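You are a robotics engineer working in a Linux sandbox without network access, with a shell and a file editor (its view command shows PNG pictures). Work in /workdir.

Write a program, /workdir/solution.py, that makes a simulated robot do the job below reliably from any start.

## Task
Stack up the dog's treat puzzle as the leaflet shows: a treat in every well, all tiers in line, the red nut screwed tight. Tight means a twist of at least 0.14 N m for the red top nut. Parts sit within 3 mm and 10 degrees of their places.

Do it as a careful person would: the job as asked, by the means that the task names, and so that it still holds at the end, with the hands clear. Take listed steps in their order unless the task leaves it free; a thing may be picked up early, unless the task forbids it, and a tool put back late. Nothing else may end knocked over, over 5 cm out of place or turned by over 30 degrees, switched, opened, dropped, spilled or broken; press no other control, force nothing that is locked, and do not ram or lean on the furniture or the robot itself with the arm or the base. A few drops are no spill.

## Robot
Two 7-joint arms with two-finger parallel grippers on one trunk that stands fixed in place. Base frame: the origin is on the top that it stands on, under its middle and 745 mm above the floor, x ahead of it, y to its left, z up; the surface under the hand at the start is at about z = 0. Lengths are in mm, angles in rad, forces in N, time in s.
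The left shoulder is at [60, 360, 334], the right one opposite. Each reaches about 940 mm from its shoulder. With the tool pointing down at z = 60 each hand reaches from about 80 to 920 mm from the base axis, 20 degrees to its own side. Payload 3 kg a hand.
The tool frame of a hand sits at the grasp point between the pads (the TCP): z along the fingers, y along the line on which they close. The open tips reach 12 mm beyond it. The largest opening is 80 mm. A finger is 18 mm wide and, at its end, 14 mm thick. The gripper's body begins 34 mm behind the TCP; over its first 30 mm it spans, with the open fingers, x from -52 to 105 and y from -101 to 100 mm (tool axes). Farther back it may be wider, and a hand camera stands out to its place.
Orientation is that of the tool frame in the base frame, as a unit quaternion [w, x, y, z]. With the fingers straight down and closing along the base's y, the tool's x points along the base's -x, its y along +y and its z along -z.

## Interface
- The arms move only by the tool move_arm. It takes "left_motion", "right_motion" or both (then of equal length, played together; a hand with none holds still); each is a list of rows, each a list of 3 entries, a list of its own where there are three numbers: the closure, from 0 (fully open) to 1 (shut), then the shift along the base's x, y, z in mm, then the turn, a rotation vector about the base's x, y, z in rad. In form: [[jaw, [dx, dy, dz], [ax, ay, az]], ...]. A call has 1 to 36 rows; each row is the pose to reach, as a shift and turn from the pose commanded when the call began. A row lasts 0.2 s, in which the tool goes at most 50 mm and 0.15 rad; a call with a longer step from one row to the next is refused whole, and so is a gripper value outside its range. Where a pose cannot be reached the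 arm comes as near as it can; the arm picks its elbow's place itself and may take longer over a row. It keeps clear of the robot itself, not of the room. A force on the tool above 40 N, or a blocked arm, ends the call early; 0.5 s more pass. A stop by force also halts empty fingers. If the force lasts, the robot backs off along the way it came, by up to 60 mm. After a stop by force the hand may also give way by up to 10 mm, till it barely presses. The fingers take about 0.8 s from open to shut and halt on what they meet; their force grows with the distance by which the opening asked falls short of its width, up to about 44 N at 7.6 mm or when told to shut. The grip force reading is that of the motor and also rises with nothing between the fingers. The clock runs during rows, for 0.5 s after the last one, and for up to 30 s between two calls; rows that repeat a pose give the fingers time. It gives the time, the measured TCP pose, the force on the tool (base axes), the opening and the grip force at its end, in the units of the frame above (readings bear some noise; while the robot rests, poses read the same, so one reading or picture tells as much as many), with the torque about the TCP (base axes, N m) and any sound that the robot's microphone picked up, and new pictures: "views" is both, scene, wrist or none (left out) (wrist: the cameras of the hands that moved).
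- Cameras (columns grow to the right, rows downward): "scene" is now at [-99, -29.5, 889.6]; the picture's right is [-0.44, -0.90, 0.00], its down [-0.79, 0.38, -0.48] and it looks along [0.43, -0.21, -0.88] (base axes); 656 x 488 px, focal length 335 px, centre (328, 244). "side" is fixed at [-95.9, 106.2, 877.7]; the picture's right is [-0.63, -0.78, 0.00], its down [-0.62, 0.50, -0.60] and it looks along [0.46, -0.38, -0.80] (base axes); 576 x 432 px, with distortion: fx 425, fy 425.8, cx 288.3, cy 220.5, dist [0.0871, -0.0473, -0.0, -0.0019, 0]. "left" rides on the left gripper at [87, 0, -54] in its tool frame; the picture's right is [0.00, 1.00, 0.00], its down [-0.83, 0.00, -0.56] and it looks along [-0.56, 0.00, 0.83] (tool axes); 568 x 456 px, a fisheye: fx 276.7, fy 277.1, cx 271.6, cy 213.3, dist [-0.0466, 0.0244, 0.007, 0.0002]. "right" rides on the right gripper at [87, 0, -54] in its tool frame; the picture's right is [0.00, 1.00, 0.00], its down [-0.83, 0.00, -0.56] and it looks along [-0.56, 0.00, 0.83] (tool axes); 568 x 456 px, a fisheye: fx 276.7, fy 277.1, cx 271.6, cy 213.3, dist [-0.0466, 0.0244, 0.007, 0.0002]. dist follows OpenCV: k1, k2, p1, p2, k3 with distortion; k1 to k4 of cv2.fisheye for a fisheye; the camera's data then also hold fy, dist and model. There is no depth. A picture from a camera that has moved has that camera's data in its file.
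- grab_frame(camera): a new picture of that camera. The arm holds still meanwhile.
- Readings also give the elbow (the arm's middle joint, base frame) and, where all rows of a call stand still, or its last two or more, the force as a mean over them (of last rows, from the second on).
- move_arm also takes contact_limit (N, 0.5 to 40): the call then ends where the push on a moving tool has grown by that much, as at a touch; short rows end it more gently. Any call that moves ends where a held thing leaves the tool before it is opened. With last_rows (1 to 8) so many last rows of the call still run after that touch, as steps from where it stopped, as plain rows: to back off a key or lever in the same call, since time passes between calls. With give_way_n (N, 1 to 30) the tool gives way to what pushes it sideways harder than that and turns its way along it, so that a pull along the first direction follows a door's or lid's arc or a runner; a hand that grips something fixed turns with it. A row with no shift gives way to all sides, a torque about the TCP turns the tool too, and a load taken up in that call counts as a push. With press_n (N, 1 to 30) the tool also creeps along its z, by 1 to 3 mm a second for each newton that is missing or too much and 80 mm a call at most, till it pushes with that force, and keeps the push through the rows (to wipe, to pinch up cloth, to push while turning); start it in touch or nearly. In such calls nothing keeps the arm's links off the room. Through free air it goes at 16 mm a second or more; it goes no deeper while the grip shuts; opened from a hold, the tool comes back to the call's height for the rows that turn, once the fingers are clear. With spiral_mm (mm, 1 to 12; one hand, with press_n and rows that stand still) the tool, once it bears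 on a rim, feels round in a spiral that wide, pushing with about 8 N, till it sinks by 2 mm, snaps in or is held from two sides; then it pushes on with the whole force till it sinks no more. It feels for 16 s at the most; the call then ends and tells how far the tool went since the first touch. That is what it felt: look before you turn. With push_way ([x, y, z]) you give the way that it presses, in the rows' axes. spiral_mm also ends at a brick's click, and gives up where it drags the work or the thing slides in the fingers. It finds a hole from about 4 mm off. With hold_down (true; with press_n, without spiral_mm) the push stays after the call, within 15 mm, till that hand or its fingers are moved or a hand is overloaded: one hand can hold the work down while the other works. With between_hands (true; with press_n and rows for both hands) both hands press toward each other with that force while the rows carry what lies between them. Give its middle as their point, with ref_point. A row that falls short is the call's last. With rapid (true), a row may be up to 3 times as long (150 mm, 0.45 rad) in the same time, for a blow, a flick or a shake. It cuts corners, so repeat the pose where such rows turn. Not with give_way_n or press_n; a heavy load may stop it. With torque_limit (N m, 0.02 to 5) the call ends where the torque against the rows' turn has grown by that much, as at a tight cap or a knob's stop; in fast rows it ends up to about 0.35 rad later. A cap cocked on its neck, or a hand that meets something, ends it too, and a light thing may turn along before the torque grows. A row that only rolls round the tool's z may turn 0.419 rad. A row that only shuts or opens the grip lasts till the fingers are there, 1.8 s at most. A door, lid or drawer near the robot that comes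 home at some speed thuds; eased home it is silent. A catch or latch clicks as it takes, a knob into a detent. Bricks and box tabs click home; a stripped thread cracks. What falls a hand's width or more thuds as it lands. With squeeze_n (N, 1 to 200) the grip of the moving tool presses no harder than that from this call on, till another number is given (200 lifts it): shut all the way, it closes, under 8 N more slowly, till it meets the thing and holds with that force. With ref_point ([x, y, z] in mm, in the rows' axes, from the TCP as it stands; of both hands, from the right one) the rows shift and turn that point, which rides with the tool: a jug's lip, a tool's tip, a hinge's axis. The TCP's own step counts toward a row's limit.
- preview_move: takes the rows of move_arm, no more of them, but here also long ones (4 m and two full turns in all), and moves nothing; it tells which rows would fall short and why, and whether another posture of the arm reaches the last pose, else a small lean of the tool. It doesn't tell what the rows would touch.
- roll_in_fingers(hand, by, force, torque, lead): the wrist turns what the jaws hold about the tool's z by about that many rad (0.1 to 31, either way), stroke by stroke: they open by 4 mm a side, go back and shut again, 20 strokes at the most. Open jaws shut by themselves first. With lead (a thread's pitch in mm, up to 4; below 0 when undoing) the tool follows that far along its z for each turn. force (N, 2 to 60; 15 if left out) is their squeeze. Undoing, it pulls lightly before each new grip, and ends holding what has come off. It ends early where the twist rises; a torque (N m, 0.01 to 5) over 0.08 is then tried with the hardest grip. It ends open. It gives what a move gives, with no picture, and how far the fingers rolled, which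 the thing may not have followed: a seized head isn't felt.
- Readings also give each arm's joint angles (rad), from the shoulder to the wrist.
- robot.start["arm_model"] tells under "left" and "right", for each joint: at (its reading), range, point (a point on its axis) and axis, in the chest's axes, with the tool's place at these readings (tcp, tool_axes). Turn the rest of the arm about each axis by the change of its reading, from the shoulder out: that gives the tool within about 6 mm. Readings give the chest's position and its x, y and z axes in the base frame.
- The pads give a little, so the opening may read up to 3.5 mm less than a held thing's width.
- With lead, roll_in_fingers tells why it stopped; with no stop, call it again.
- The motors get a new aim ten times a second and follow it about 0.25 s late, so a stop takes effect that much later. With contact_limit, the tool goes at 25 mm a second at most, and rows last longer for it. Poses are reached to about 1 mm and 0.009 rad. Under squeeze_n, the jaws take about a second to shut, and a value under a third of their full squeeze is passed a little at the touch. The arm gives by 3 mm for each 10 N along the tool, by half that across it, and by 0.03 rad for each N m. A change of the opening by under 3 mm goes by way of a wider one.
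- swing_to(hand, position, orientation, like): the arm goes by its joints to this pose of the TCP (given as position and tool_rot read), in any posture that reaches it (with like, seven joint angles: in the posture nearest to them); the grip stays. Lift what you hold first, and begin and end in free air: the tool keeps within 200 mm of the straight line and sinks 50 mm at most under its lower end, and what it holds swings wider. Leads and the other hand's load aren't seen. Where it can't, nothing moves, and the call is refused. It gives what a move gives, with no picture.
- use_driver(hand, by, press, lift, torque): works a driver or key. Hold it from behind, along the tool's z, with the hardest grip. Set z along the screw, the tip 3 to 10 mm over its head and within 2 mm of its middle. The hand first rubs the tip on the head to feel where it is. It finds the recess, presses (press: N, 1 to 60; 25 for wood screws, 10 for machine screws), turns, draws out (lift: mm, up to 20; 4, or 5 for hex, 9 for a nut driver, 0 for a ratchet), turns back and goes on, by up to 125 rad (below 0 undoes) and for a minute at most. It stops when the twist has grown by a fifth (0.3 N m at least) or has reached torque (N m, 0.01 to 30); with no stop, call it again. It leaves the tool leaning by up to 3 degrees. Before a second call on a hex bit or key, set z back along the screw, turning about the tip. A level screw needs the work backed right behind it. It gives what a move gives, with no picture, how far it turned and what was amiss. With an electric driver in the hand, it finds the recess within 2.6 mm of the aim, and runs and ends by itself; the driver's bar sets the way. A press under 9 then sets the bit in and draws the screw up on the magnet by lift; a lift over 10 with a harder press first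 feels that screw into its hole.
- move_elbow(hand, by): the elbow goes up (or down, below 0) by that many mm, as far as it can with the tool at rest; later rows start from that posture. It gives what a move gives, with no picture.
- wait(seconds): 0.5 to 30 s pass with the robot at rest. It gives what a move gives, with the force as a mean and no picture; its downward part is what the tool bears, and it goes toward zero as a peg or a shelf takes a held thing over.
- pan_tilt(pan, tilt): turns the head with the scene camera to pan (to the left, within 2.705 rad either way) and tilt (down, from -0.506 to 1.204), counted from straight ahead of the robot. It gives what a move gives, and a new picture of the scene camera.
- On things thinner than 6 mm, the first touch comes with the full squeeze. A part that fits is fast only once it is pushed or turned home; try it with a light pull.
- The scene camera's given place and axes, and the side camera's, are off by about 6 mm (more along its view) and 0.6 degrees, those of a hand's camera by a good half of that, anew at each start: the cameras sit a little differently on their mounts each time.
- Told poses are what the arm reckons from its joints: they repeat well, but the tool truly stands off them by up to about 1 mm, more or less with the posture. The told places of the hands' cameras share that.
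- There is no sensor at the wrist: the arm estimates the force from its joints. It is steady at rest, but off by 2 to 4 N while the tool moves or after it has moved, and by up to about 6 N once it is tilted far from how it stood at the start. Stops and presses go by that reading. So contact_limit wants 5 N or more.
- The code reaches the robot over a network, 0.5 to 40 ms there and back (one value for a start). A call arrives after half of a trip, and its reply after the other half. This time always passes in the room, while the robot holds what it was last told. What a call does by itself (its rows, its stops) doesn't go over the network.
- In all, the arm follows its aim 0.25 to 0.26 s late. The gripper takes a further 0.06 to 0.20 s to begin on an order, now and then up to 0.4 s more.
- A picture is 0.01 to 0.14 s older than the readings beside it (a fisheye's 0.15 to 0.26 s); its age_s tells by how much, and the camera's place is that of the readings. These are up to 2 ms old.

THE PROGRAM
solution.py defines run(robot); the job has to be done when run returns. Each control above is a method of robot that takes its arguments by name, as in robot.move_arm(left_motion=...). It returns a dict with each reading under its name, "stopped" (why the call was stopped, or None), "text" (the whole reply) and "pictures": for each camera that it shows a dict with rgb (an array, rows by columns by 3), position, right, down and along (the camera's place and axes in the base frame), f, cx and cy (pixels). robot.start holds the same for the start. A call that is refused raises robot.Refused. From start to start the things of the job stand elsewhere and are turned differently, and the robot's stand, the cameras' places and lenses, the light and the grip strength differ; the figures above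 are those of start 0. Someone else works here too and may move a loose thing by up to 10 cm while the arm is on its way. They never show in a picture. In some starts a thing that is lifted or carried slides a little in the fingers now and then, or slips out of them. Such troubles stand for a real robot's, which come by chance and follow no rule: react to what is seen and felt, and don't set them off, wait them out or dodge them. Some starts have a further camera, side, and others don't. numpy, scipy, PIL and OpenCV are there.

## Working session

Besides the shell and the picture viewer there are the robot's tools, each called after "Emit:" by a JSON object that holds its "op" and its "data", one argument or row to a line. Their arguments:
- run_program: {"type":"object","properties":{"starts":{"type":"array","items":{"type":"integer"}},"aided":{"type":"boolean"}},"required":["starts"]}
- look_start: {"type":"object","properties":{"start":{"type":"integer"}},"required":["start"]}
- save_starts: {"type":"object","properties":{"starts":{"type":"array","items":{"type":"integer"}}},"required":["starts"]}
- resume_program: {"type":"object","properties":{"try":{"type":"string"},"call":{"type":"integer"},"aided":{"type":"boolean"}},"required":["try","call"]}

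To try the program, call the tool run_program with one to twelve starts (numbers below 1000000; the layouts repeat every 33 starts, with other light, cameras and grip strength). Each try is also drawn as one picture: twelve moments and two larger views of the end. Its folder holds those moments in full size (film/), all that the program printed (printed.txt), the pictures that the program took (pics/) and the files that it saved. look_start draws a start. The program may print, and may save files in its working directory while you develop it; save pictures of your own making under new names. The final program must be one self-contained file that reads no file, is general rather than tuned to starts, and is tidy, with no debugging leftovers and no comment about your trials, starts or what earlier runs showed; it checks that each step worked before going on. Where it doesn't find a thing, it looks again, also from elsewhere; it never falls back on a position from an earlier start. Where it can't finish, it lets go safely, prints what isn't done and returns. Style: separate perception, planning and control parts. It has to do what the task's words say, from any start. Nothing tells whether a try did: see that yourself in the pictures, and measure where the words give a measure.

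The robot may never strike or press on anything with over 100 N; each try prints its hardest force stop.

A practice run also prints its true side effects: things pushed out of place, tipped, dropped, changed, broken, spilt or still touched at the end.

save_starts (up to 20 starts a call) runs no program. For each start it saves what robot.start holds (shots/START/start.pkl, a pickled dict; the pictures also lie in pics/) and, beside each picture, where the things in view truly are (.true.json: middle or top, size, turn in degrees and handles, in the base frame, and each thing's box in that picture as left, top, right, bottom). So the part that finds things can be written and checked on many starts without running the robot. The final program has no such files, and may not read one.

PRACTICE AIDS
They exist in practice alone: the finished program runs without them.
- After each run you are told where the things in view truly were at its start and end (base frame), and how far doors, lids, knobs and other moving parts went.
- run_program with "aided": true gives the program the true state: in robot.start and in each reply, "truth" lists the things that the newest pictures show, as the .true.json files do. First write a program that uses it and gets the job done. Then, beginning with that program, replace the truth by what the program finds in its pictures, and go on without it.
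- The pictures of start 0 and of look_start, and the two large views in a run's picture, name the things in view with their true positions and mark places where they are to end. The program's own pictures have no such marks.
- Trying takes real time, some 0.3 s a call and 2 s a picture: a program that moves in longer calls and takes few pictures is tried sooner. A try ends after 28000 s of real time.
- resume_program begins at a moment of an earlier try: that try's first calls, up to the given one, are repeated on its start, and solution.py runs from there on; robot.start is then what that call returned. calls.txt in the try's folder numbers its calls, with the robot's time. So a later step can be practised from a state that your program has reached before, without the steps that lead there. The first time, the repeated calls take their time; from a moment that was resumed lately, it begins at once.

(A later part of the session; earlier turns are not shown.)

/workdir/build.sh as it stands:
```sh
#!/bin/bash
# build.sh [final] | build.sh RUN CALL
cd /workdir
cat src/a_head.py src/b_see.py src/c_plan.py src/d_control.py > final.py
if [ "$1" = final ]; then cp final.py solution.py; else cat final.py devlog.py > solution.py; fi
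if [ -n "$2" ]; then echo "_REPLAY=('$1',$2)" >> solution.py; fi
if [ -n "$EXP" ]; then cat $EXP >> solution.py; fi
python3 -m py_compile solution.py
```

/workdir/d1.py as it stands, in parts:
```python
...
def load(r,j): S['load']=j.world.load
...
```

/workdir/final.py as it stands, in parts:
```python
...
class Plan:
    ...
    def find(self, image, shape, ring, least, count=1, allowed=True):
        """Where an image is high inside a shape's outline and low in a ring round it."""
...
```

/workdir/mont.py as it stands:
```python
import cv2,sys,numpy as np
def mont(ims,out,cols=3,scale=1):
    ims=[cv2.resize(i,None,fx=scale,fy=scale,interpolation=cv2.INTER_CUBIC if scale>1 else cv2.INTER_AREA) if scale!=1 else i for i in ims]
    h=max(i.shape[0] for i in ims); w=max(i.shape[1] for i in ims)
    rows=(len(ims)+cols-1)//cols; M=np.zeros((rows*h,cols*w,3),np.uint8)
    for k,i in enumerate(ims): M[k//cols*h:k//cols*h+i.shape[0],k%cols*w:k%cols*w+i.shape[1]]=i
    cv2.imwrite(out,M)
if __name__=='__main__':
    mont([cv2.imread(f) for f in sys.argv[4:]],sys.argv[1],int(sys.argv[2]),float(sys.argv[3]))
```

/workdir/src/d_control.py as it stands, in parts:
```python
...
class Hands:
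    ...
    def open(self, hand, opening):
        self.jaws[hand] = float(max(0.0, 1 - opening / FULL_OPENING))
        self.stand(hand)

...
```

Emit:
{"op": "run_program", "data": {
  "starts": [101,102,103,104,105,106,107,108,109,110,111,112]
}}

```text
start 101: the program ran to its end; ended at 775 s after 396 calls; force stops 0; side effects: none; picture: runs/032_start101/film.png
truly, at the start (base frame, mm): teal puzzle tier middle [615.0, -368.0, 21.0], turned -135.0 degrees; orange puzzle tier middle [318.0, -71.0, 21.0], turned -135.0 degrees; purple puzzle tier middle [255.0, -7.0, 21.0], turned -135.0 degrees; yellow puzzle cover middle [653.0, -453.0, 12.0], turned -142.0 degrees; round dog treat middle [91.0, -192.0, 8.0], turned 25.0 degrees; round dog treat middle [421.0, -528.0, 8.0], turned -167.0 degrees; round dog treat middle [172.0, 42.0, 8.0], turned 40.0 degrees; round dog treat middle [374.0, -459.0, 8.0], turned 139.0 degrees; round dog treat middle [271.0, -351.0, 8.0], turned -44.0 degrees; round dog treat middle [421.0, -133.0, 18.0], turned -146.0 degrees; round dog treat middle [216.0, 57.0, 12.0], turned -129.0 degrees; round dog treat middle [554.0, -293.0, 18.0], turned 115.0 degrees; red top nut middle [200.0, -274.0, 11.0], turned -112.0 degrees; puzzle leaflet middle [629.0, -64.0, 133.0], turned -45.0 degrees; puzzle base middle [357.0, -265.0, 74.0], turned -45.0 degrees; white toy board middle [400.0, -223.0, 5.0], turned -45.0 degrees
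truly, at the end (base frame, mm): teal puzzle tier middle [357.0, -266.0, 55.0], turned 135.0 degrees; orange puzzle tier middle [357.0, -266.0, 77.0], turned -45.0 degrees; purple puzzle tier middle [357.0, -265.0, 99.0], turned -45.0 degrees; yellow puzzle cover middle [357.0, -266.0, 117.0], turned 135.0 degrees; round dog treat middle [321.0, -229.0, 78.0], turned -20.0 degrees; round dog treat middle [395.0, -302.0, 99.0], turned -18.0 degrees; round dog treat middle [320.0, -227.0, 34.0], turned 161.0 degrees; round dog treat middle [394.0, -303.0, 77.0], turned 126.0 degrees; round dog treat middle [395.0, -302.0, 34.0], turned -179.0 degrees; round dog treat middle [395.0, -303.0, 56.0], turned 34.0 degrees; round dog treat middle [321.0, -227.0, 99.0], turned -164.0 degrees; round dog treat middle [321.0, -228.0, 56.0], turned 176.0 degrees; red top nut middle [357.0, -265.0, 136.0], turned 148.0 degrees
The puzzle is stacked and its nut is tight.

start 102: the program ran to its end; ended at 838 s after 417 calls; force stops 0; side effects: none; picture: runs/032_start102/film.png
truly, at the start (base frame, mm): teal puzzle tier middle [680.0, -409.0, 19.0], turned 121.0 degrees; orange puzzle tier middle [318.0, -71.0, 21.0], turned -135.0 degrees; purple puzzle tier middle [196.0, 50.0, 18.0], turned 3.0 degrees; yellow puzzle cover middle [552.0, -304.0, 17.0], turned -135.0 degrees; round dog treat middle [278.0, -381.0, 8.0], turned -44.0 degrees; round dog treat middle [501.0, -412.0, 18.0], turned 33.0 degrees; round dog treat middle [414.0, -95.0, 18.0], turned -175.0 degrees; round dog treat middle [464.0, -215.0, 18.0], turned 48.0 degrees; round dog treat middle [97.0, -72.0, 12.0], turned 69.0 degrees; round dog treat middle [495.0, -182.0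, 18.0], turned -107.0 degrees; round dog treat middle [449.0, -160.0, 18.0], turned 48.0 degrees; round dog treat middle [445.0, -505.0, 12.0], turned -30.0 degrees; red top nut middle [471.0, -112.0, 21.0], turned 139.0 degrees; puzzle leaflet middle [635.0, -63.0, 133.0], turned -45.0 degrees; puzzle base middle [357.0, -265.0, 74.0], turned -45.0 degrees; white toy board middle [400.0, -223.0, 5.0], turned -45.0 degrees
truly, at the end (base frame, mm): teal puzzle tier middle [357.0, -265.0, 55.0], turned -45.0 degrees; orange puzzle tier middle [357.0, -265.0, 77.0], turned -45.0 degrees; purple puzzle tier middle [357.0, -265.0, 99.0], turned -45.0 degrees; yellow puzzle cover middle [357.0, -265.0, 117.0], turned -45.0 degrees; round dog treat middle [320.0, -228.0, 77.0], turned 46.0 degrees; round dog treat middle [394.0, -303.0, 78.0], turned -161.0 degrees; round dog treat middle [394.0, -302.0, 56.0], turned 94.0 degrees; round dog treat middle [395.0, -302.0, 34.0], turned 33.0 degrees; round dog treat middle [320.0, -228.0, 99.0], turned 12.0 degrees; round dog treat middle [320.0, -227.0, 56.0], turned 72.0 degrees; round dog treat middle [321.0, -226.0, 34.0], turned -56.0 degrees; round dog treat middle [395.0, -303.0, 99.0], turned 67.0 degrees; red top nut middle [357.0, -265.0, 136.0], turned -99.0 degrees
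The puzzle is stacked and its nut is tight.

start 103: the program ran to its end; ended at 779 s after 389 calls; force stops 0; side effects: none; picture: runs/032_start103/film.png
truly, at the start (base frame, mm): teal puzzle tier middle [654.0, -460.0, 16.0], turned 27.0 degrees; orange puzzle tier middle [325.0, 11.0, 21.0], turned -37.0 degrees; purple puzzle tier middle [204.0, -55.0, 21.0], turned -141.0 degrees; yellow puzzle cover middle [552.0, -304.0, 17.0], turned -135.0 degrees; round dog treat middle [263.0, -354.0, 8.0], turned 90.0 degrees; round dog treat middle [165.0, -274.0, 8.0], turned 178.0 degrees; round dog treat middle [206.0, 80.0, 8.0], turned -4.0 degrees; round dog treat middle [378.0, -462.0, 8.0], turned -117.0 degrees; round dog treat middle [419.0, -186.0, 18.0], turned 114.0 degrees; round dog treat middle [537.0, -510.0, 18.0], turned -16.0 degrees; round dog treat middle [71.0, -170.0, 8.0], turned -39.0 degrees; round dog treat middle [500.0, -182.0, 18.0], turned -111.0 degrees; red top nut middle [386.0, -109.0, 21.0], turned 0.0 degrees; puzzle leaflet middle [629.0, -64.0, 133.0], turned -45.0 degrees; white toy board middle [400.0, -223.0, 5.0], turned -45.0 degrees; puzzle base middle [357.0, -265.0, 74.0], turned -45.0 degrees
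truly, at the end (base frame, mm): teal puzzle tier middle [356.0, -265.0, 55.0], turned 135.0 degrees; orange puzzle tier middle [357.0, -266.0, 77.0], turned -49.0 degrees; purple puzzle tier middle [357.0, -265.0, 99.0], turned -45.0 degrees; yellow puzzle cover middle [357.0, -265.0, 117.0], turned 135.0 degrees; round dog treat middle [319.0, -227.0, 56.0], turned -120.0 degrees; round dog treat middle [320.0, -227.0, 99.0], turned -54.0 degrees; round dog treat middle [318.0, -228.0, 34.0], turned -79.0 degrees; round dog treat middle [394.0, -304.0, 99.0], turned -132.0 degrees; round dog treat middle [394.0, -302.0, 34.0], turned -72.0 degrees; round dog treat middle [322.0, -224.0, 78.0], turned 70.0 degrees; round dog treat middle [392.0, -305.0, 77.0], turned -147.0 degrees; round dog treat middle [393.0, -302.0, 56.0], turned 159.0 degrees; red top nut middle [357.0, -265.0, 136.0], turned 120.0 degrees
The puzzle is stacked and its nut is tight.

start 104: the program ran to its end; ended at 836 s after 454 calls; force stops 0; side effects: none; picture: runs/032_start104/film.png
truly, at the start (base frame, mm): teal puzzle tier middle [690.0, -411.0, 18.0], turned -28.0 degrees; orange puzzle tier middle [368.0, -69.0, 21.0], turned -62.0 degrees; purple puzzle tier middle [183.0, 36.0, 17.0], turned -150.0 degrees; yellow puzzle cover middle [473.0, -536.0, 15.0], turned 74.0 degrees; round dog treat middle [140.0, -107.0, 18.0], turned 162.0 degrees; round dog treat middle [383.0, -449.0, 12.0], turned 134.0 degrees; round dog treat middle [131.0, -251.0, 8.0], turned 117.0 degrees; round dog treat middle [485.0, -393.0, 18.0], turned 150.0 degrees; round dog treat middle [95.0, -165.0, 8.0], turned -112.0 degrees; round dog treat middle [216.0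, -325.0, 8.0], turned -33.0 degrees; round dog treat middle [307.0, -393.0, 8.0], turned -45.0 degrees; round dog treat middle [624.0, -461.0, 12.0], turned -131.0 degrees; red top nut middle [510.0, -163.0, 21.0], turned -153.0 degrees; puzzle leaflet middle [629.0, -64.0, 133.0], turned -45.0 degrees; puzzle base middle [357.0, -265.0, 74.0], turned -45.0 degrees; white toy board middle [400.0, -223.0, 5.0], turned -45.0 degrees
truly, at the end (base frame, mm): teal puzzle tier middle [357.0, -265.0, 55.0], turned 135.0 degrees; orange puzzle tier middle [357.0, -265.0, 77.0], turned -45.0 degrees; purple puzzle tier middle [357.0, -265.0, 99.0], turned -45.0 degrees; yellow puzzle cover middle [357.0, -265.0, 117.0], turned 136.0 degrees; round dog treat middle [318.0, -228.0, 99.0], turned -127.0 degrees; round dog treat middle [394.0, -301.0, 99.0], turned -77.0 degrees; round dog treat middle [393.0, -301.0, 56.0], turned -46.0 degrees; round dog treat middle [320.0, -227.0, 56.0], turned -155.0 degrees; round dog treat middle [395.0, -302.0, 77.0], turned -78.0 degrees; round dog treat middle [394.0, -302.0, 34.0], turned -59.0 degrees; round dog treat middle [319.0, -228.0, 78.0], turned 2.0 degrees; red top nut middle [357.0, -265.0, 136.0], turned -33.0 degrees
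The puzzle is stacked and its nut is tight.

start 105: the program ran to its end; ended at 834 s after 440 calls; force stops 0; side effects: none; picture: runs/032_start105/film.png
truly, at the start (base frame, mm): teal puzzle tier middle [453.0, -544.0, 11.0], turned 140.0 degrees; orange puzzle tier middle [318.0, -71.0, 21.0], turned -135.0 degrees; purple puzzle tier middle [251.0, 35.0, 21.0], turned 25.0 degrees; yellow puzzle cover middle [552.0, -304.0, 17.0], turned -135.0 degrees; round dog treat middle [190.0, -175.0, 18.0], turned -45.0 degrees; round dog treat middle [364.0, -425.0, 8.0], turned 112.0 degrees; round dog treat middle [397.0, -144.0, 18.0], turned -149.0 degrees; round dog treat middle [578.0, -495.0, 13.0], turned 125.0 degrees; round dog treat middle [243.0, -170.0, 18.0], turned -74.0 degrees; round dog treat middle [547.0, -530.0, 12.0], turned 138.0 degrees; round dog treat middle [125.0, -36.0, 8.0], turned 40.0 degrees; round dog treat middle [485.0, -404.0, 18.0], turned -24.0 degrees; red top nut middle [438.0, -209.0, 21.0], turned -102.0 degrees; puzzle leaflet middle [629.0, -64.0, 133.0], turned -45.0 degrees; puzzle base middle [357.0, -265.0, 74.0], turned -45.0 degrees; white toy board middle [400.0, -223.0, 5.0], turned -45.0 degrees
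truly, at the end (base frame, mm): teal puzzle tier middle [357.0, -266.0, 55.0], turned 135.0 degrees; orange puzzle tier middle [357.0, -265.0, 77.0], turned -45.0 degrees; purple puzzle tier middle [357.0, -266.0, 99.0], turned 136.0 degrees; yellow puzzle cover middle [357.0, -265.0, 117.0], turned -45.0 degrees; round dog treat middle [321.0, -227.0, 56.0], turned 133.0 degrees; round dog treat middle [320.0, -226.0, 34.0], turned 119.0 degrees; round dog treat middle [393.0, -302.0, 99.0], turned 161.0 degrees; round dog treat middle [394.0, -302.0, 34.0], turned -179.0 degrees; round dog treat middle [318.0, -229.0, 99.0], turned -57.0 degrees; round dog treat middle [394.0, -303.0, 78.0], turned 40.0 degrees; round dog treat middle [394.0, -302.0, 56.0], turned 155.0 degrees; red top nut middle [357.0, -265.0, 136.0], turned -162.0 degrees
Trying again: the stack is not to be seen
Trying again: the teal tier needs another grip
Trying again: the treat is not between the fingers
The puzzle is stacked and its nut is tight.

start 106: the program ran to its end; ended at 773 s after 371 calls; force stops 0; side effects: none; picture: runs/032_start106/film.png
truly, at the start (base frame, mm): teal puzzle tier middle [670.0, -362.0, 21.0], turned 152.0 degrees; orange puzzle tier middle [318.0, -71.0, 21.0], turned -135.0 degrees; purple puzzle tier middle [172.0, -4.0, 19.0], turned 48.0 degrees; yellow puzzle cover middle [552.0, -304.0, 17.0], turned -135.0 degrees; round dog treat middle [294.0, 64.0, 18.0], turned -138.0 degrees; round dog treat middle [364.0, -141.0, 18.0], turned -67.0 degrees; round dog treat middle [382.0, -85.0, 18.0], turned -53.0 degrees; round dog treat middle [581.0, -385.0, 18.0], turned 38.0 degrees; round dog treat middle [215.0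, -345.0, 8.0], turned 158.0 degrees; round dog treat middle [298.0, -327.0, 18.0], turned -133.0 degrees; round dog treat middle [129.0, -151.0, 18.0], turned -125.0 degrees; round dog treat middle [435.0, -518.0, 8.0], turned 100.0 degrees; red top nut middle [480.0, -190.0, 21.0], turned -68.0 degrees; puzzle leaflet middle [647.0, -79.0, 133.0], turned -43.0 degrees; puzzle base middle [357.0, -265.0, 74.0], turned -45.0 degrees; white toy board middle [400.0, -223.0, 5.0], turned -45.0 degrees
truly, at the end (base frame, mm): teal puzzle tier middle [357.0, -264.0, 55.0], turned 136.0 degrees; orange puzzle tier middle [357.0, -264.0, 77.0], turned -45.0 degrees; purple puzzle tier middle [358.0, -265.0, 99.0], turned 135.0 degrees; yellow puzzle cover middle [358.0, -265.0, 117.0], turned -45.0 degrees; round dog treat middle [319.0, -227.0, 56.0], turned 147.0 degrees; round dog treat middle [395.0, -301.0, 34.0], turned 99.0 degrees; round dog treat middle [394.0, -301.0, 56.0], turned -7.0 degrees; round dog treat middle [395.0, -302.0, 78.0], turned 89.0 degrees; round dog treat middle [320.0, -226.0, 99.0], turned 159.0 degrees; round dog treat middle [321.0, -227.0, 34.0], turned 18.0 degrees; round dog treat middle [320.0, -226.0, 77.0], turned 55.0 degrees; round dog treat middle [396.0, -300.0, 99.0], turned 101.0 degrees; red top nut middle [358.0, -264.0, 136.0], turned 61.0 degrees
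The puzzle is stacked and its nut is tight.

start 107: the program ran to its end; ended at 742 s after 387 calls; force stops 0; side effects: none; picture: runs/032_start107/film.png
truly, at the start (base frame, mm): teal puzzle tier middle [617.0, -423.0, 21.0], turned -39.0 degrees; orange puzzle tier middle [197.0, 9.0, 21.0], turned -27.0 degrees; purple puzzle tier middle [207.0, -325.0, 11.0], turned 123.0 degrees; yellow puzzle cover middle [699.0, -357.0, 17.0], turned -55.0 degrees; round dog treat middle [495.0, -243.0, 18.0], turned -162.0 degrees; round dog treat middle [467.0, -527.0, 12.0], turned -151.0 degrees; round dog treat middle [445.0, -99.0, 18.0], turned 40.0 degrees; round dog treat middle [480.0, -361.0, 18.0], turned -161.0 degrees; round dog treat middle [418.0, -128.0, 18.0], turned 119.0 degrees; round dog treat middle [504.0, -310.0, 18.0], turned 77.0 degrees; round dog treat middle [465.0, -169.0, 18.0], turned 180.0 degrees; round dog treat middle [443.0, -225.0, 18.0], turned 85.0 degrees; red top nut middle [317.0, -86.0, 21.0], turned 68.0 degrees; puzzle leaflet middle [643.0, -65.0, 133.0], turned -45.0 degrees; white toy board middle [400.0, -223.0, 5.0], turned -45.0 degrees; puzzle base middle [357.0, -265.0, 74.0], turned -45.0 degrees
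truly, at the end (base frame, mm): teal puzzle tier middle [357.0, -266.0, 55.0], turned -45.0 degrees; orange puzzle tier middle [357.0, -266.0, 77.0], turned -45.0 degrees; purple puzzle tier middle [357.0, -266.0, 99.0], turned 135.0 degrees; yellow puzzle cover middle [357.0, -266.0, 117.0], turned -45.0 degrees; round dog treat middle [319.0, -228.0, 56.0], turned 109.0 degrees; round dog treat middle [320.0, -228.0, 99.0], turned -11.0 degrees; round dog treat middle [395.0, -303.0, 99.0], turned 175.0 degrees; round dog treat middle [321.0, -227.0, 34.0], turned -162.0 degrees; round dog treat middle [395.0, -303.0, 78.0], turned -121.0 degrees; round dog treat middle [393.0, -303.0, 56.0], turned -57.0 degrees; round dog treat middle [320.0, -228.0, 77.0], turned 0.0 degrees; round dog treat middle [394.0, -303.0, 34.0], turned 144.0 degrees; red top nut middle [357.0, -265.0, 136.0], turned -157.0 degrees
The puzzle is stacked and its nut is tight.

start 108: the program ran to its end; ended at 813 s after 443 calls; force stops 0; side effects: none; picture: runs/032_start108/film.png
truly, at the start (base frame, mm): teal puzzle tier middle [700.0, -406.0, 17.0], turned -161.0 degrees; orange puzzle tier middle [417.0, -97.0, 21.0], turned 123.0 degrees; purple puzzle tier middle [216.0, -11.0, 21.0], turned -110.0 degrees; yellow puzzle cover middle [564.0, -324.0, 17.0], turned -135.0 degrees; round dog treat middle [244.0, -306.0, 8.0], turned 26.0 degrees; round dog treat middle [516.0, -295.0, 18.0], turned 63.0 degrees; round dog treat middle [197.0, -216.0, 18.0], turned 126.0 degrees; round dog treat middle [282.0, -393.0, 8.0], turned 9.0 degrees; round dog treat middle [209.0, -276.0, 12.0], turned 136.0 degrees; round dog treat middle [511.0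, -193.0, 18.0], turned -147.0 degrees; round dog treat middle [144.0, -247.0, 8.0], turned -42.0 degrees; round dog treat middle [373.0, -482.0, 8.0], turned 18.0 degrees; red top nut middle [460.0, -459.0, 21.0], turned 44.0 degrees; puzzle leaflet middle [629.0, -64.0, 133.0], turned -45.0 degrees; white toy board middle [400.0, -223.0, 5.0], turned -45.0 degrees; puzzle base middle [357.0, -265.0, 74.0], turned -45.0 degrees
truly, at the end (base frame, mm): teal puzzle tier middle [358.0, -266.0, 55.0], turned -45.0 degrees; orange puzzle tier middle [357.0, -265.0, 77.0], turned 135.0 degrees; purple puzzle tier middle [357.0, -266.0, 99.0], turned -45.0 degrees; yellow puzzle cover middle [357.0, -266.0, 117.0], turned 135.0 degrees; round dog treat middle [395.0, -303.0, 34.0], turned 70.0 degrees; round dog treat middle [395.0, -304.0, 56.0], turned 108.0 degrees; round dog treat middle [320.0, -228.0, 77.0], turned -53.0 degrees; round dog treat middle [396.0, -303.0, 99.0], turned 111.0 degrees; round dog treat middle [320.0, -228.0, 34.0], turned -90.0 degrees; round dog treat middle [321.0, -228.0, 56.0], turned 33.0 degrees; round dog treat middle [320.0, -229.0, 99.0], turned -128.0 degrees; round dog treat middle [394.0, -303.0, 78.0], turned 51.0 degrees; red top nut middle [357.0, -265.0, 136.0], turned -165.0 degrees
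The puzzle is stacked and its nut is tight.

start 109: the program ran to its end; ended at 828 s after 444 calls; force stops 0; side effects: none; picture: runs/032_start109/film.png
truly, at the start (base frame, mm): teal puzzle tier middle [678.0, -406.0, 17.0], turned 43.0 degrees; orange puzzle tier middle [516.0, -165.0, 21.0], turned 133.0 degrees; purple puzzle tier middle [221.0, -41.0, 21.0], turned -156.0 degrees; yellow puzzle cover middle [552.0, -304.0, 17.0], turned -135.0 degrees; round dog treat middle [184.0, -308.0, 8.0], turned -149.0 degrees; round dog treat middle [591.0, -489.0, 8.0], turned 178.0 degrees; round dog treat middle [357.0, -138.0, 18.0], turned -146.0 degrees; round dog treat middle [644.0, -308.0, 18.0], turned -131.0 degrees; round dog treat middle [337.0, -426.0, 8.0], turned -8.0 degrees; round dog treat middle [413.0, -443.0, 18.0], turned -170.0 degrees; round dog treat middle [126.0, -243.0, 8.0], turned 18.0 degrees; round dog treat middle [424.0, -495.0, 8.0], turned 52.0 degrees; red top nut middle [609.0, -356.0, 21.0], turned 48.0 degrees; puzzle leaflet middle [629.0, -64.0, 133.0], turned -46.0 degrees; white toy board middle [400.0, -223.0, 5.0], turned -45.0 degrees; puzzle base middle [357.0, -265.0, 74.0], turned -45.0 degrees
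truly, at the end (base frame, mm): teal puzzle tier middle [357.0, -265.0, 55.0], turned -45.0 degrees; orange puzzle tier middle [357.0, -266.0, 77.0], turned 135.0 degrees; purple puzzle tier middle [357.0, -265.0, 99.0], turned -45.0 degrees; yellow puzzle cover middle [357.0, -265.0, 117.0], turned -42.0 degrees; round dog treat middle [318.0, -228.0, 99.0], turned -28.0 degrees; round dog treat middle [320.0, -230.0, 78.0], turned 119.0 degrees; round dog treat middle [394.0, -302.0, 34.0], turned 19.0 degrees; round dog treat middle [394.0, -303.0, 56.0], turned -56.0 degrees; round dog treat middle [395.0, -304.0, 77.0], turned -9.0 degrees; round dog treat middle [320.0, -229.0, 34.0], turned -79.0 degrees; round dog treat middle [394.0, -303.0, 99.0], turned 80.0 degrees; round dog treat middle [319.0, -228.0, 56.0], turned 112.0 degrees; red top nut middle [357.0, -265.0, 136.0], turned 36.0 degrees
The puzzle is stacked and its nut is tight.

start 110: the program ran to its end; ended at 947 s after 504 calls; force stops 0; side effects: none; picture: runs/032_start110/film.png
truly, at the start (base frame, mm): teal puzzle tier middle [707.0, -386.0, 17.0], turned -133.0 degrees; orange puzzle tier middle [301.0, -86.0, 21.0], turned -131.0 degrees; purple puzzle tier middle [252.0, 38.0, 21.0], turned -164.0 degrees; yellow puzzle cover middle [552.0, -304.0, 17.0], turned -135.0 degrees; round dog treat middle [120.0, -252.0, 8.0], turned 13.0 degrees; round dog treat middle [458.0, -545.0, 8.0], turned 98.0 degrees; round dog treat middle [98.0, -158.0, 8.0], turned -37.0 degrees; round dog treat middle [212.0, -276.0, 8.0], turned 104.0 degrees; round dog treat middle [364.0, -128.0, 18.0], turned 115.0 degrees; round dog treat middle [501.0, -519.0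, 18.0], turned 133.0 degrees; round dog treat middle [262.0, -322.0, 8.0], turned 118.0 degrees; round dog treat middle [346.0, -433.0, 8.0], turned 23.0 degrees; red top nut middle [414.0, -157.0, 21.0], turned 40.0 degrees; puzzle leaflet middle [629.0, -64.0, 133.0], turned -45.0 degrees; puzzle base middle [357.0, -265.0, 74.0], turned -45.0 degrees; white toy board middle [400.0, -223.0, 5.0], turned -45.0 degrees
truly, at the end (base frame, mm): teal puzzle tier middle [356.0, -264.0, 55.0], turned 133.0 degrees; orange puzzle tier middle [356.0, -264.0, 77.0], turned 134.0 degrees; purple puzzle tier middle [356.0, -264.0, 99.0], turned -45.0 degrees; yellow puzzle cover middle [357.0, -263.0, 117.0], turned 135.0 degrees; round dog treat middle [319.0, -226.0, 99.0], turned -47.0 degrees; round dog treat middle [393.0, -302.0, 78.0], turned 113.0 degrees; round dog treat middle [394.0, -302.0, 99.0], turned -126.0 degrees; round dog treat middle [394.0, -303.0, 56.0], turned 7.0 degrees; round dog treat middle [393.0, -302.0, 34.0], turned -65.0 degrees; round dog treat middle [320.0, -227.0, 56.0], turned -118.0 degrees; round dog treat middle [320.0, -225.0, 34.0], turned -104.0 degrees; round dog treat middle [319.0, -226.0, 77.0], turned 72.0 degrees; red top nut middle [356.0, -263.0, 136.0], turned -23.0 degrees
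Trying again: the teal tier is not between the fingers
Trying again: the stack is not to be seen
Trying again: the treat is not between the fingers
The puzzle is stacked and its nut is tight.

start 111: the program ran to its end; ended at 920 s after 494 calls; force stops 0; side effects: none; picture: runs/032_start111/film.png
truly, at the start (base frame, mm): teal puzzle tier middle [648.0, -407.0, 21.0], turned -19.0 degrees; orange puzzle tier middle [349.0, -116.0, 21.0], turned 135.0 degrees; purple puzzle tier middle [255.0, -7.0, 21.0], turned -135.0 degrees; yellow puzzle cover middle [552.0, -304.0, 17.0], turned -135.0 degrees; round dog treat middle [438.0, -207.0, 18.0], turned -77.0 degrees; round dog treat middle [405.0, -506.0, 8.0], turned -132.0 degrees; round dog treat middle [190.0, -100.0, 18.0], turned 166.0 degrees; round dog treat middle [448.0, -554.0, 8.0], turned -11.0 degrees; round dog treat middle [156.0, -6.0, 12.0], turned -138.0 degrees; round dog treat middle [235.0, -294.0, 8.0], turned 1.0 degrees; round dog treat middle [268.0, -329.0, 8.0], turned -85.0 degrees; round dog treat middle [496.0, -239.0, 18.0], turned 160.0 degrees; red top nut middle [453.0, -124.0, 21.0], turned 110.0 degrees; puzzle leaflet middle [629.0, -64.0, 133.0], turned -45.0 degrees; white toy board middle [400.0, -223.0, 5.0], turned -45.0 degrees; puzzle base middle [357.0, -265.0, 74.0], turned -45.0 degrees
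truly, at the end (base frame, mm): teal puzzle tier middle [357.0, -265.0, 55.0], turned 134.0 degrees; orange puzzle tier middle [357.0, -265.0, 77.0], turned 135.0 degrees; purple puzzle tier middle [357.0, -266.0, 99.0], turned -46.0 degrees; yellow puzzle cover middle [357.0, -266.0, 117.0], turned 135.0 degrees; round dog treat middle [395.0, -303.0, 34.0], turned 103.0 degrees; round dog treat middle [394.0, -302.0, 99.0], turned -13.0 degrees; round dog treat middle [320.0, -227.0, 56.0], turned -121.0 degrees; round dog treat middle [319.0, -228.0, 77.0], turned 95.0 degrees; round dog treat middle [321.0, -227.0, 99.0], turned 27.0 degrees; round dog treat middle [393.0, -302.0, 78.0], turned -121.0 degrees; round dog treat middle [394.0, -301.0, 56.0], turned 126.0 degrees; round dog treat middle [321.0, -228.0, 34.0], turned -23.0 degrees; red top nut middle [357.0, -265.0, 136.0], turned -120.0 degrees
Trying again: the teal tier is not between the fingers
Trying again: the purple tier is not between the fingers
Trying again: the purple tier is not between the fingers
The puzzle is stacked and its nut is tight.

start 112: the program ran to its end; ended at 816 s after 429 calls; force stops 0; side effects: none; picture: runs/032_start112/film.png
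truly, at the start (base frame, mm): teal puzzle tier middle [685.0, -420.0, 17.0], turned 2.0 degrees; orange puzzle tier middle [233.0, -332.0, 16.0], turned 158.0 degrees; purple puzzle tier middle [245.0, 15.0, 21.0], turned -85.0 degrees; yellow puzzle cover middle [515.0, -348.0, 17.0], turned 50.0 degrees; round dog treat middle [340.0, -90.0, 18.0], turned 150.0 degrees; round dog treat middle [569.0, -471.0, 18.0], turned 47.0 degrees; round dog treat middle [86.0, -199.0, 8.0], turned 109.0 degrees; round dog treat middle [409.0, -513.0, 8.0], turned 45.0 degrees; round dog treat middle [395.0, -27.0, 18.0], turned 166.0 degrees; round dog treat middle [453.0, -536.0, 8.0], turned 1.0 degrees; round dog treat middle [417.0, -160.0, 18.0], turned 45.0 degrees; round dog treat middle [439.0, -104.0, 18.0], turned -170.0 degrees; red top nut middle [526.0, -229.0, 21.0], turned -153.0 degrees; puzzle leaflet middle [629.0, -64.0, 133.0], turned -45.0 degrees; puzzle base middle [357.0, -265.0, 74.0], turned -45.0 degrees; white toy board middle [400.0, -223.0, 5.0], turned -45.0 degrees
truly, at the end (base frame, mm): teal puzzle tier middle [357.0, -265.0, 55.0], turned 135.0 degrees; orange puzzle tier middle [357.0, -265.0, 77.0], turned 135.0 degrees; purple puzzle tier middle [357.0, -265.0, 99.0], turned -44.0 degrees; yellow puzzle cover middle [357.0, -265.0, 117.0], turned -44.0 degrees; round dog treat middle [320.0, -227.0, 34.0], turned -27.0 degrees; round dog treat middle [395.0, -302.0, 56.0], turned 77.0 degrees; round dog treat middle [396.0, -302.0, 99.0], turned 136.0 degrees; round dog treat middle [395.0, -303.0, 78.0], turned -73.0 degrees; round dog treat middle [319.0, -229.0, 99.0], turned -13.0 degrees; round dog treat middle [395.0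, -302.0, 34.0], turned -134.0 degrees; round dog treat middle [320.0, -228.0, 56.0], turned 9.0 degrees; red top nut middle [357.0, -265.0, 136.0], turned -22.0 degrees
The puzzle is stacked and its nut is tight.
```

```bash
cd /workdir; ls runs/032_start103 | head; ls runs/032_start103/pics | grep png | tr '\n' ' ' | cut -c1-1500; echo; head -5 runs/032_start103/calls.txt | cut -c1-300; grep -n "spiral_mm\|contact_limit.\{0,4\}14\|squeeze_n" runs/032_start103/calls.txt | cut -c1-160
```

```text
calls.txt
film
film.png
pics
printed.txt
solution.py
000_left.png 000_right.png 000_scene.png 000_side.png 005_right.png 010_right.png 013_right.png 017_right.png 023_right.png 030_left.png 034_left.png 038_left.png 041_left.png 045_left.png 053_left.png 056_left.png 066_left.png 069_left.png 076_left.png 083_left.png 087_left.png 094_left.png 097_left.png 104_left.png 111_right.png 114_right.png 123_right.png 130_right.png 136_left.png 139_left.png 146_left.png 149_left.png 156_left.png 161_left.png 164_left.png 174_left.png 177_left.png 183_left.png 188_left.png 191_left.png 198_left.png 204_left.png 210_left.png 213_left.png 222_left.png 225_left.png 231_left.png 235_left.png 239_left.png 246_left.png 252_right.png 255_right.png 262_right.png 265_right.png 271_right.png 278_left.png 281_left.png 287_left.png 294_left.png 299_right.png 303_right.png 309_right.png 312_right.png 318_right.png 324_left.png 327_left.png 332_left.png 337_left.png 346_left.png 349_left.png 356_left.png 360_left.png 366_left.png 372_right.png 375_right.png 383_right.png 389_right.png 395_left.png 398_left.png 407_left.png 433_left.png 

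1 3.2 s swing_to
2 5.7 s swing_to
3 6.8 s wait
4 6.8 s grab_frame
5 10.7 s swing_to
```

```bash
cd /workdir && P=runs/032_start103/pics; python3 mont.py /tmp/m.png 4 0.7 $P/2{35,39,46}_left.png $P/2{62,65,71}_right.png $P/2{87,94}_left.png $P/3{09,12,18}_right.png $P/337_left.png; EXP=exp2.py ./build.sh
```

```text
(no output)
```

View /tmp/m.png

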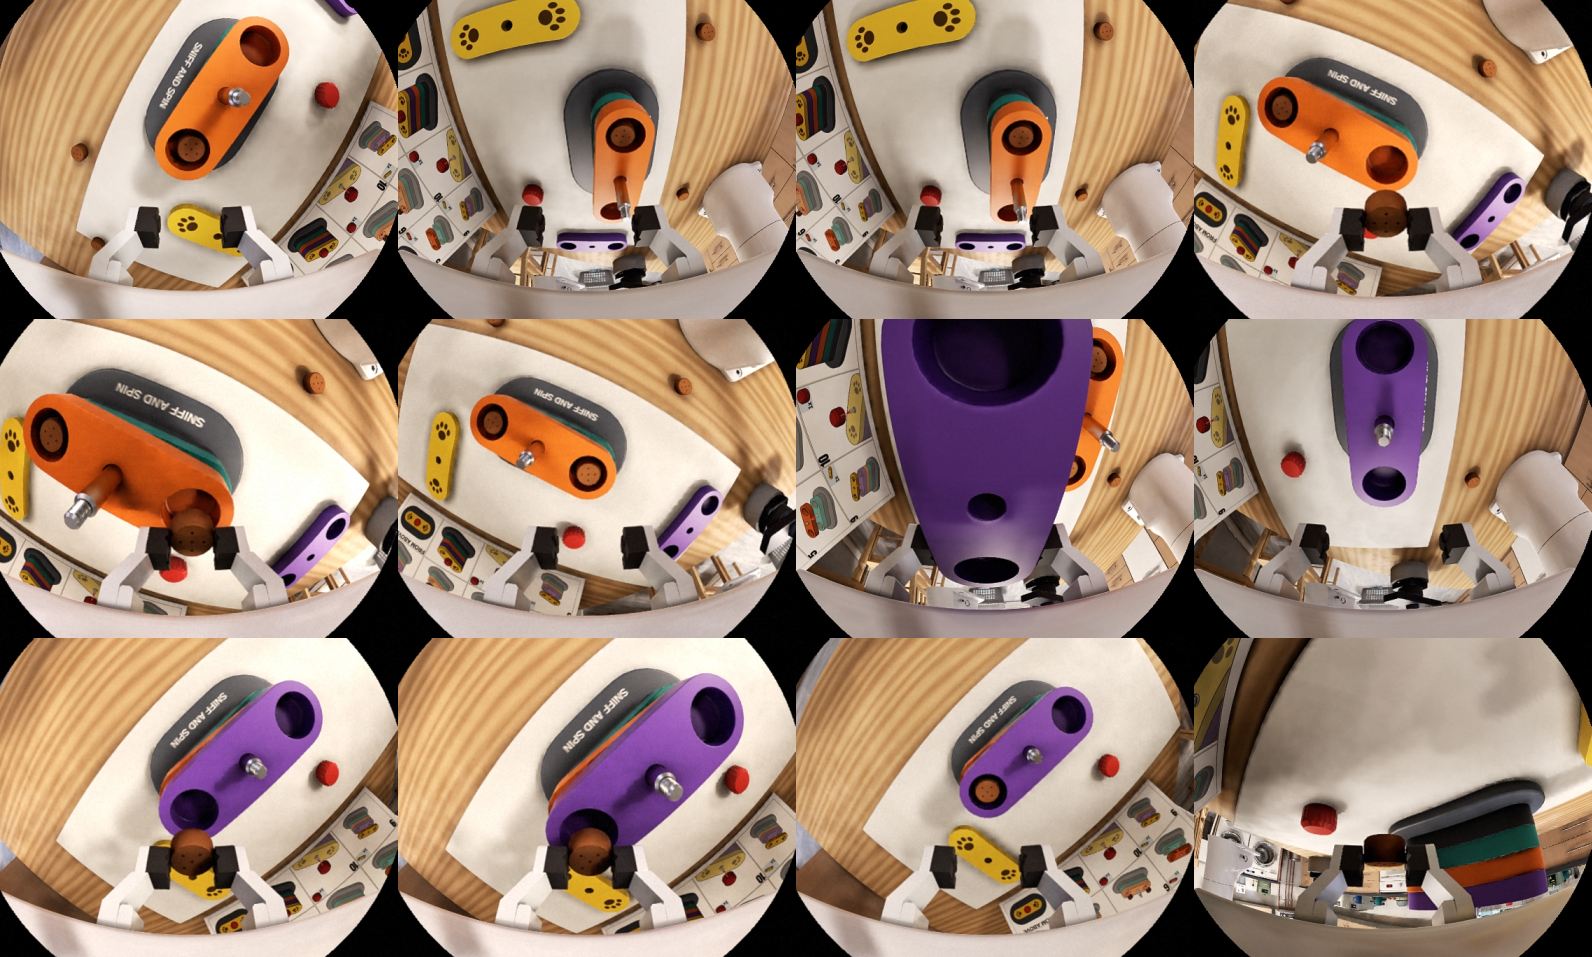

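Emit:
{"op": "run_program", "data": {
  "starts": [103,105,110,112],
  "aided": true
}}

```text
start 103: the program ran to its end; ended at 757 s after 372 calls; force stops 0; side effects: none; picture: runs/033_start103/film.png
truly, at the start (base frame, mm): teal puzzle tier middle [654.0, -460.0, 16.0], turned 27.0 degrees; orange puzzle tier middle [325.0, 11.0, 21.0], turned -37.0 degrees; purple puzzle tier middle [204.0, -55.0, 21.0], turned -141.0 degrees; yellow puzzle cover middle [552.0, -304.0, 17.0], turned -135.0 degrees; round dog treat middle [263.0, -354.0, 8.0], turned 90.0 degrees; round dog treat middle [165.0, -274.0, 8.0], turned 178.0 degrees; round dog treat middle [206.0, 80.0, 8.0], turned -4.0 degrees; round dog treat middle [378.0, -462.0, 8.0], turned -117.0 degrees; round dog treat middle [419.0, -186.0, 18.0], turned 114.0 degrees; round dog treat middle [537.0, -510.0, 18.0], turned -16.0 degrees; round dog treat middle [71.0, -170.0, 8.0], turned -39.0 degrees; round dog treat middle [500.0, -182.0, 18.0], turned -111.0 degrees; red top nut middle [386.0, -109.0, 21.0], turned 0.0 degrees; puzzle leaflet middle [629.0, -64.0, 133.0], turned -45.0 degrees; white toy board middle [400.0, -223.0, 5.0], turned -45.0 degrees; puzzle base middle [357.0, -265.0, 74.0], turned -45.0 degrees
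truly, at the end (base frame, mm): teal puzzle tier middle [356.0, -265.0, 55.0], turned 135.0 degrees; orange puzzle tier middle [356.0, -265.0, 77.0], turned -45.0 degrees; purple puzzle tier middle [357.0, -266.0, 99.0], turned -46.0 degrees; yellow puzzle cover middle [357.0, -265.0, 117.0], turned 135.0 degrees; round dog treat middle [320.0, -227.0, 56.0], turned -121.0 degrees; round dog treat middle [319.0, -227.0, 99.0], turned -62.0 degrees; round dog treat middle [318.0, -227.0, 34.0], turned -79.0 degrees; round dog treat middle [393.0, -304.0, 99.0], turned -131.0 degrees; round dog treat middle [393.0, -302.0, 34.0], turned -66.0 degrees; round dog treat middle [319.0, -226.0, 77.0], turned 74.0 degrees; round dog treat middle [393.0, -302.0, 78.0], turned -146.0 degrees; round dog treat middle [394.0, -303.0, 56.0], turned 69.0 degrees; red top nut middle [357.0, -265.0, 136.0], turned 130.0 degrees
experiment full
278-289 laid treat (was 0)
The puzzle is stacked and its nut is tight.
S13 0.7. 1.6. 0.0. 0.7. 0.7. 1.0. 0.7. 0.7. 1.0. 1.6. r 0.7. 1.0. 0.0.
MB 237 real 1456 s; cpu 66 calls 373

start 105: the program ran to its end; ended at 851 s after 439 calls; force stops 0; side effects: none; picture: runs/033_start105/film.png
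truly, at the start (base frame, mm): teal puzzle tier middle [453.0, -544.0, 11.0], turned 140.0 degrees; orange puzzle tier middle [318.0, -71.0, 21.0], turned -135.0 degrees; purple puzzle tier middle [251.0, 35.0, 21.0], turned 25.0 degrees; yellow puzzle cover middle [552.0, -304.0, 17.0], turned -135.0 degrees; round dog treat middle [190.0, -175.0, 18.0], turned -45.0 degrees; round dog treat middle [364.0, -425.0, 8.0], turned 112.0 degrees; round dog treat middle [397.0, -144.0, 18.0], turned -149.0 degrees; round dog treat middle [578.0, -495.0, 13.0], turned 125.0 degrees; round dog treat middle [243.0, -170.0, 18.0], turned -74.0 degrees; round dog treat middle [547.0, -530.0, 12.0], turned 138.0 degrees; round dog treat middle [125.0, -36.0, 8.0], turned 40.0 degrees; round dog treat middle [485.0, -404.0, 18.0], turned -24.0 degrees; red top nut middle [438.0, -209.0, 21.0], turned -102.0 degrees; puzzle leaflet middle [629.0, -64.0, 133.0], turned -45.0 degrees; puzzle base middle [357.0, -265.0, 74.0], turned -45.0 degrees; white toy board middle [400.0, -223.0, 5.0], turned -45.0 degrees
truly, at the end (base frame, mm): teal puzzle tier middle [357.0, -266.0, 55.0], turned 135.0 degrees; orange puzzle tier middle [357.0, -266.0, 77.0], turned -45.0 degrees; purple puzzle tier middle [357.0, -266.0, 99.0], turned 135.0 degrees; yellow puzzle cover middle [356.0, -266.0, 117.0], turned -45.0 degrees; round dog treat middle [320.0, -227.0, 56.0], turned 135.0 degrees; round dog treat middle [320.0, -227.0, 34.0], turned 30.0 degrees; round dog treat middle [395.0, -304.0, 99.0], turned 160.0 degrees; round dog treat middle [395.0, -302.0, 34.0], turned -179.0 degrees; round dog treat middle [320.0, -228.0, 99.0], turned -175.0 degrees; round dog treat middle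 [393.0, -305.0, 78.0], turned 39.0 degrees; round dog treat middle [394.0, -303.0, 56.0], turned 155.0 degrees; red top nut middle [357.0, -265.0, 136.0], turned -175.0 degrees
experiment full
Trying again: the stack is not to be seen
Trying again: the teal tier needs another grip
97-107 laid teal (was 1)
166 studied treat [('[126 -37 7]', 0)] true 
298-308 laid treat (was 36)
345-355 laid treat (was 29)
The puzzle is stacked and its nut is tight.
S13 0.7. 0.7. 1.4. 0.7. p 1.6. 1.0. 2.6. 2.5. 1.0. r 1.6. r 0.7. 1.0. 0.0.
MB 249 real 1632 s; cpu 64 calls 440

start 110: the program ran to its end; ended at 871 s after 444 calls; force stops 0; side effects: none; picture: runs/033_start110/film.png
truly, at the start (base frame, mm): teal puzzle tier middle [707.0, -386.0, 17.0], turned -133.0 degrees; orange puzzle tier middle [301.0, -86.0, 21.0], turned -131.0 degrees; purple puzzle tier middle [252.0, 38.0, 21.0], turned -164.0 degrees; yellow puzzle cover middle [552.0, -304.0, 17.0], turned -135.0 degrees; round dog treat middle [120.0, -252.0, 8.0], turned 13.0 degrees; round dog treat middle [458.0, -545.0, 8.0], turned 98.0 degrees; round dog treat middle [98.0, -158.0, 8.0], turned -37.0 degrees; round dog treat middle [212.0, -276.0, 8.0], turned 104.0 degrees; round dog treat middle [364.0, -128.0, 18.0], turned 115.0 degrees; round dog treat middle [501.0, -519.0, 18.0], turned 133.0 degrees; round dog treat middle [262.0, -322.0, 8.0], turned 118.0 degrees; round dog treat middle [346.0, -433.0, 8.0], turned 23.0 degrees; red top nut middle [414.0, -157.0, 21.0], turned 40.0 degrees; puzzle leaflet middle [629.0, -64.0, 133.0], turned -45.0 degrees; puzzle base middle [357.0, -265.0, 74.0], turned -45.0 degrees; white toy board middle [400.0, -223.0, 5.0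], turned -45.0 degrees
truly, at the end (base frame, mm): teal puzzle tier middle [357.0, -265.0, 55.0], turned 135.0 degrees; orange puzzle tier middle [357.0, -265.0, 77.0], turned -45.0 degrees; purple puzzle tier middle [358.0, -265.0, 99.0], turned -44.0 degrees; yellow puzzle cover middle [356.0, -265.0, 117.0], turned 135.0 degrees; round dog treat middle [396.0, -302.0, 99.0], turned 85.0 degrees; round dog treat middle [319.0, -228.0, 77.0], turned 158.0 degrees; round dog treat middle [320.0, -229.0, 99.0], turned -80.0 degrees; round dog treat middle [319.0, -227.0, 34.0], turned 140.0 degrees; round dog treat middle [394.0, -302.0, 34.0], turned -66.0 degrees; round dog treat middle [320.0, -228.0, 56.0], turned -137.0 degrees; round dog treat middle [395.0, -302.0, 56.0], turned -30.0 degrees; round dog treat middle [395.0, -302.0, 78.0], turned 8.0 degrees; red top nut middle [357.0, -265.0, 136.0], turned -22.0 degrees
experiment full
76 studied treat [('[263 -323 8]', 0)] true 
113-122 laid teal (was 13)
313-324 laid treat (was 0)
The puzzle is stacked and its nut is tight.
S13 0.7. p 0.7. r 1.0. MEND 0.7. 0.7. 1.0. 0.7. 0.7. 1.4. r 1.6. p 2.1. 0.0. 0.0.
MB 235 real 1716 s; cpu 84 calls 445

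start 112: the program ran to its end; ended at 740 s after 374 calls; force stops 0; side effects: none; picture: runs/033_start112/film.png
truly, at the start (base frame, mm): teal puzzle tier middle [685.0, -420.0, 17.0], turned 2.0 degrees; orange puzzle tier middle [233.0, -332.0, 16.0], turned 158.0 degrees; purple puzzle tier middle [245.0, 15.0, 21.0], turned -85.0 degrees; yellow puzzle cover middle [515.0, -348.0, 17.0], turned 50.0 degrees; round dog treat middle [340.0, -90.0, 18.0], turned 150.0 degrees; round dog treat middle [569.0, -471.0, 18.0], turned 47.0 degrees; round dog treat middle [86.0, -199.0, 8.0], turned 109.0 degrees; round dog treat middle [409.0, -513.0, 8.0], turned 45.0 degrees; round dog treat middle [395.0, -27.0, 18.0], turned 166.0 degrees; round dog treat middle [453.0, -536.0, 8.0], turned 1.0 degrees; round dog treat middle [417.0, -160.0, 18.0], turned 45.0 degrees; round dog treat middle [439.0, -104.0, 18.0], turned -170.0 degrees; red top nut middle [526.0, -229.0, 21.0], turned -153.0 degrees; puzzle leaflet middle [629.0, -64.0, 133.0], turned -45.0 degrees; puzzle base middle [357.0, -265.0, 74.0], turned -45.0 degrees; white toy board middle [400.0, -223.0, 5.0], turned -45.0 degrees
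truly, at the end (base frame, mm): teal puzzle tier middle [357.0, -266.0, 55.0], turned 135.0 degrees; orange puzzle tier middle [357.0, -266.0, 77.0], turned 135.0 degrees; purple puzzle tier middle [357.0, -265.0, 99.0], turned -45.0 degrees; yellow puzzle cover middle [357.0, -266.0, 117.0], turned -45.0 degrees; round dog treat middle [320.0, -227.0, 34.0], turned -29.0 degrees; round dog treat middle [395.0, -303.0, 56.0], turned -13.0 degrees; round dog treat middle [395.0, -302.0, 99.0], turned -163.0 degrees; round dog treat middle [395.0, -303.0, 78.0], turned -58.0 degrees; round dog treat middle [319.0, -228.0, 99.0], turned -14.0 degrees; round dog treat middle [396.0, -303.0, 34.0], turned -134.0 degrees; round dog treat middle [321.0, -228.0, 56.0], turned -3.0 degrees; red top nut middle [357.0, -265.0, 136.0], turned -18.0 degrees
experiment full
160 studied orange [('[235 -332 16]', 6)] true [([233.0, -332.0, 16.0], 7, 158.0)]
172-183 laid orange (was 6)
The puzzle is stacked and its nut is tight.
S13 1.6. 0.7. 1.0. 0.7. 1.6. p r 1.0. 1.6. 0.7. 1.4. 0.7. 0.7. 1.0. 0.0.
MB 270 real 1420 s; cpu 80 calls 375
```

```bash
cd /workdir && cat runs/033_start105/trace.txt | grep check; echo; grep -A3 -B3 False runs/033_start110/trace.txt; python3 - <<'E'
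import pickle,numpy as np
for run in ('033_start105','033_start112'):
    L=pickle.load(open(f'runs/{run}/log.pkl','rb')); last=None; s=''
    for i,(n,k,o) in enumerate(L):
        if n=='grab_frame' and isinstance(o,dict) and o.get('truth'):
            T=[t for t in o['truth'] if 'treat' in t['name'] and abs(t['centre'][2]-77.5)<3 and abs(t['centre'][0]-320)<8]
            P=[t for t in o['truth'] if 'purple' in t['name']]
            s+=f"{i}:{'Y' if T else '-'}{'p' if P and P[0]['centre'][2]>90 and P[0]['centre'][2]<101 and abs(P[0]['centre'][0]-357)<4 else ''} "
            if T: last=(i,T[0])
    print(run,s[s.find('Y')-5:]); print(last)
E
```

```text
56 t108   check treat True 1v [0.5 -0.8] true off [0.0 0.7 0.5] tilt 0
81 t137   check treat True 1v [0.2 -0.7] true off [-0.0 0.7 0.5] tilt 0
127 t208   check teal True 1v [-0.8 -0.2 0.7 -0.2] true off [1.4 0.0 0.0] tilt 0 yaw 0
150 t240   check treat True 1v [0.6 0.1] true off [0.0 -0.7 0.5] tilt 0
189 t299   check treat True 1v [0.5 -0.7] true off [0.7 1.4 0.5] tilt 0
213 t340   check orange True 1v [-0.0 -0.2 0.6 -0.1] true off [0.7 -0.7 0.0] tilt 0 yaw 0
241 t373   check treat True 2v [-0.3 1.7] true off [1.4 -2.1 0.5] tilt 0
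265 t404   check treat True 1v [-0.6 1.2] true off [2.1 -1.4 0.5] tilt 0
286 t439   check purple True 1v [0.4 -0.4 0.5 -0.1] true off [0.7 -0.7 0.0] tilt 0 yaw 0
333 t502   check treat True 1v [-0.7 0.0] true off [1.4 -0.7 0.5] tilt 0
379 t569   check treat True 1v [-0.5 -0.2] true off [0.7 0.0 -0.5] tilt 0
400 t600   check yellow True 1v [-0.4 -0.6 1.7 0.1] true off [0.7 -0.7 0.0] tilt 0 yaw 0
438 t848   check red True 1v [0.4 -0.5 2.5 -0.0] true off [-0.0 0.0 0.8] tilt 0

131 t219 take teal r [576.3 -414.4 22.2] tilt 0  
142 t235   check teal True 1v [-0.1 -0.1 1.1 0.1] true off [0.7 -0.7 0.0] tilt 0 yaw 0
154 t256 take treat l [262.6 -322.9 7.9] tilt 0  
181 t290   check treat False 2v [1.3 -1.8] true off [0.0 0.7 0.5] tilt 0
183 t291   check treat True 1v [0.5 -0.8] true off [0.0 0.7 0.5] tilt 0
194 t313 take treat r [502.2 -518.4 17.9] tilt 0  
207 t326   check treat True 1v [0.1 0.3] true off [0.7 0.0 0.5] tilt 0
033_start105  265:Y 271:Y 274:Y 280:Y 286:Yp 291:Yp 294:Yp 299:Yp 303:Yp 314:Yp 317:Yp 324:Yp 327:Yp 333:Yp 338:Yp 341:Yp 346:Yp 350:Yp 360:Yp 363:Yp 370:Yp 373:Yp 379:Yp 385:Yp 388:Yp 394:Yp 400:Yp 405:Yp 408:Yp 416:Yp 438:Yp 
(438, {'name': 'round dog treat', 'centre': [319.0, -230.0, 77.0], 'size': [24.0, 23.0, 15.0], 'yaw': 142.0, 'tilt': 0, 'foot_top_z': [70.0, 85.0]})
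033_start112  249:Y 253:Y 256:Y 262:Y 268:Yp 273:Yp 276:Yp 282:Yp 285:Yp 291:Yp 295:Yp 298:Yp 305:Yp 308:Yp 314:Yp 318:Yp 321:Yp 329:Yp 335:Yp 340:Yp 343:Yp 351:Yp 373:Yp 
(373, {'name': 'round dog treat', 'centre': [319.0, -228.0, 77.0], 'size': [24.0, 23.0, 15.0], 'yaw': 34.0, 'tilt': 0, 'foot_top_z': [70.0, 85.0]})
```

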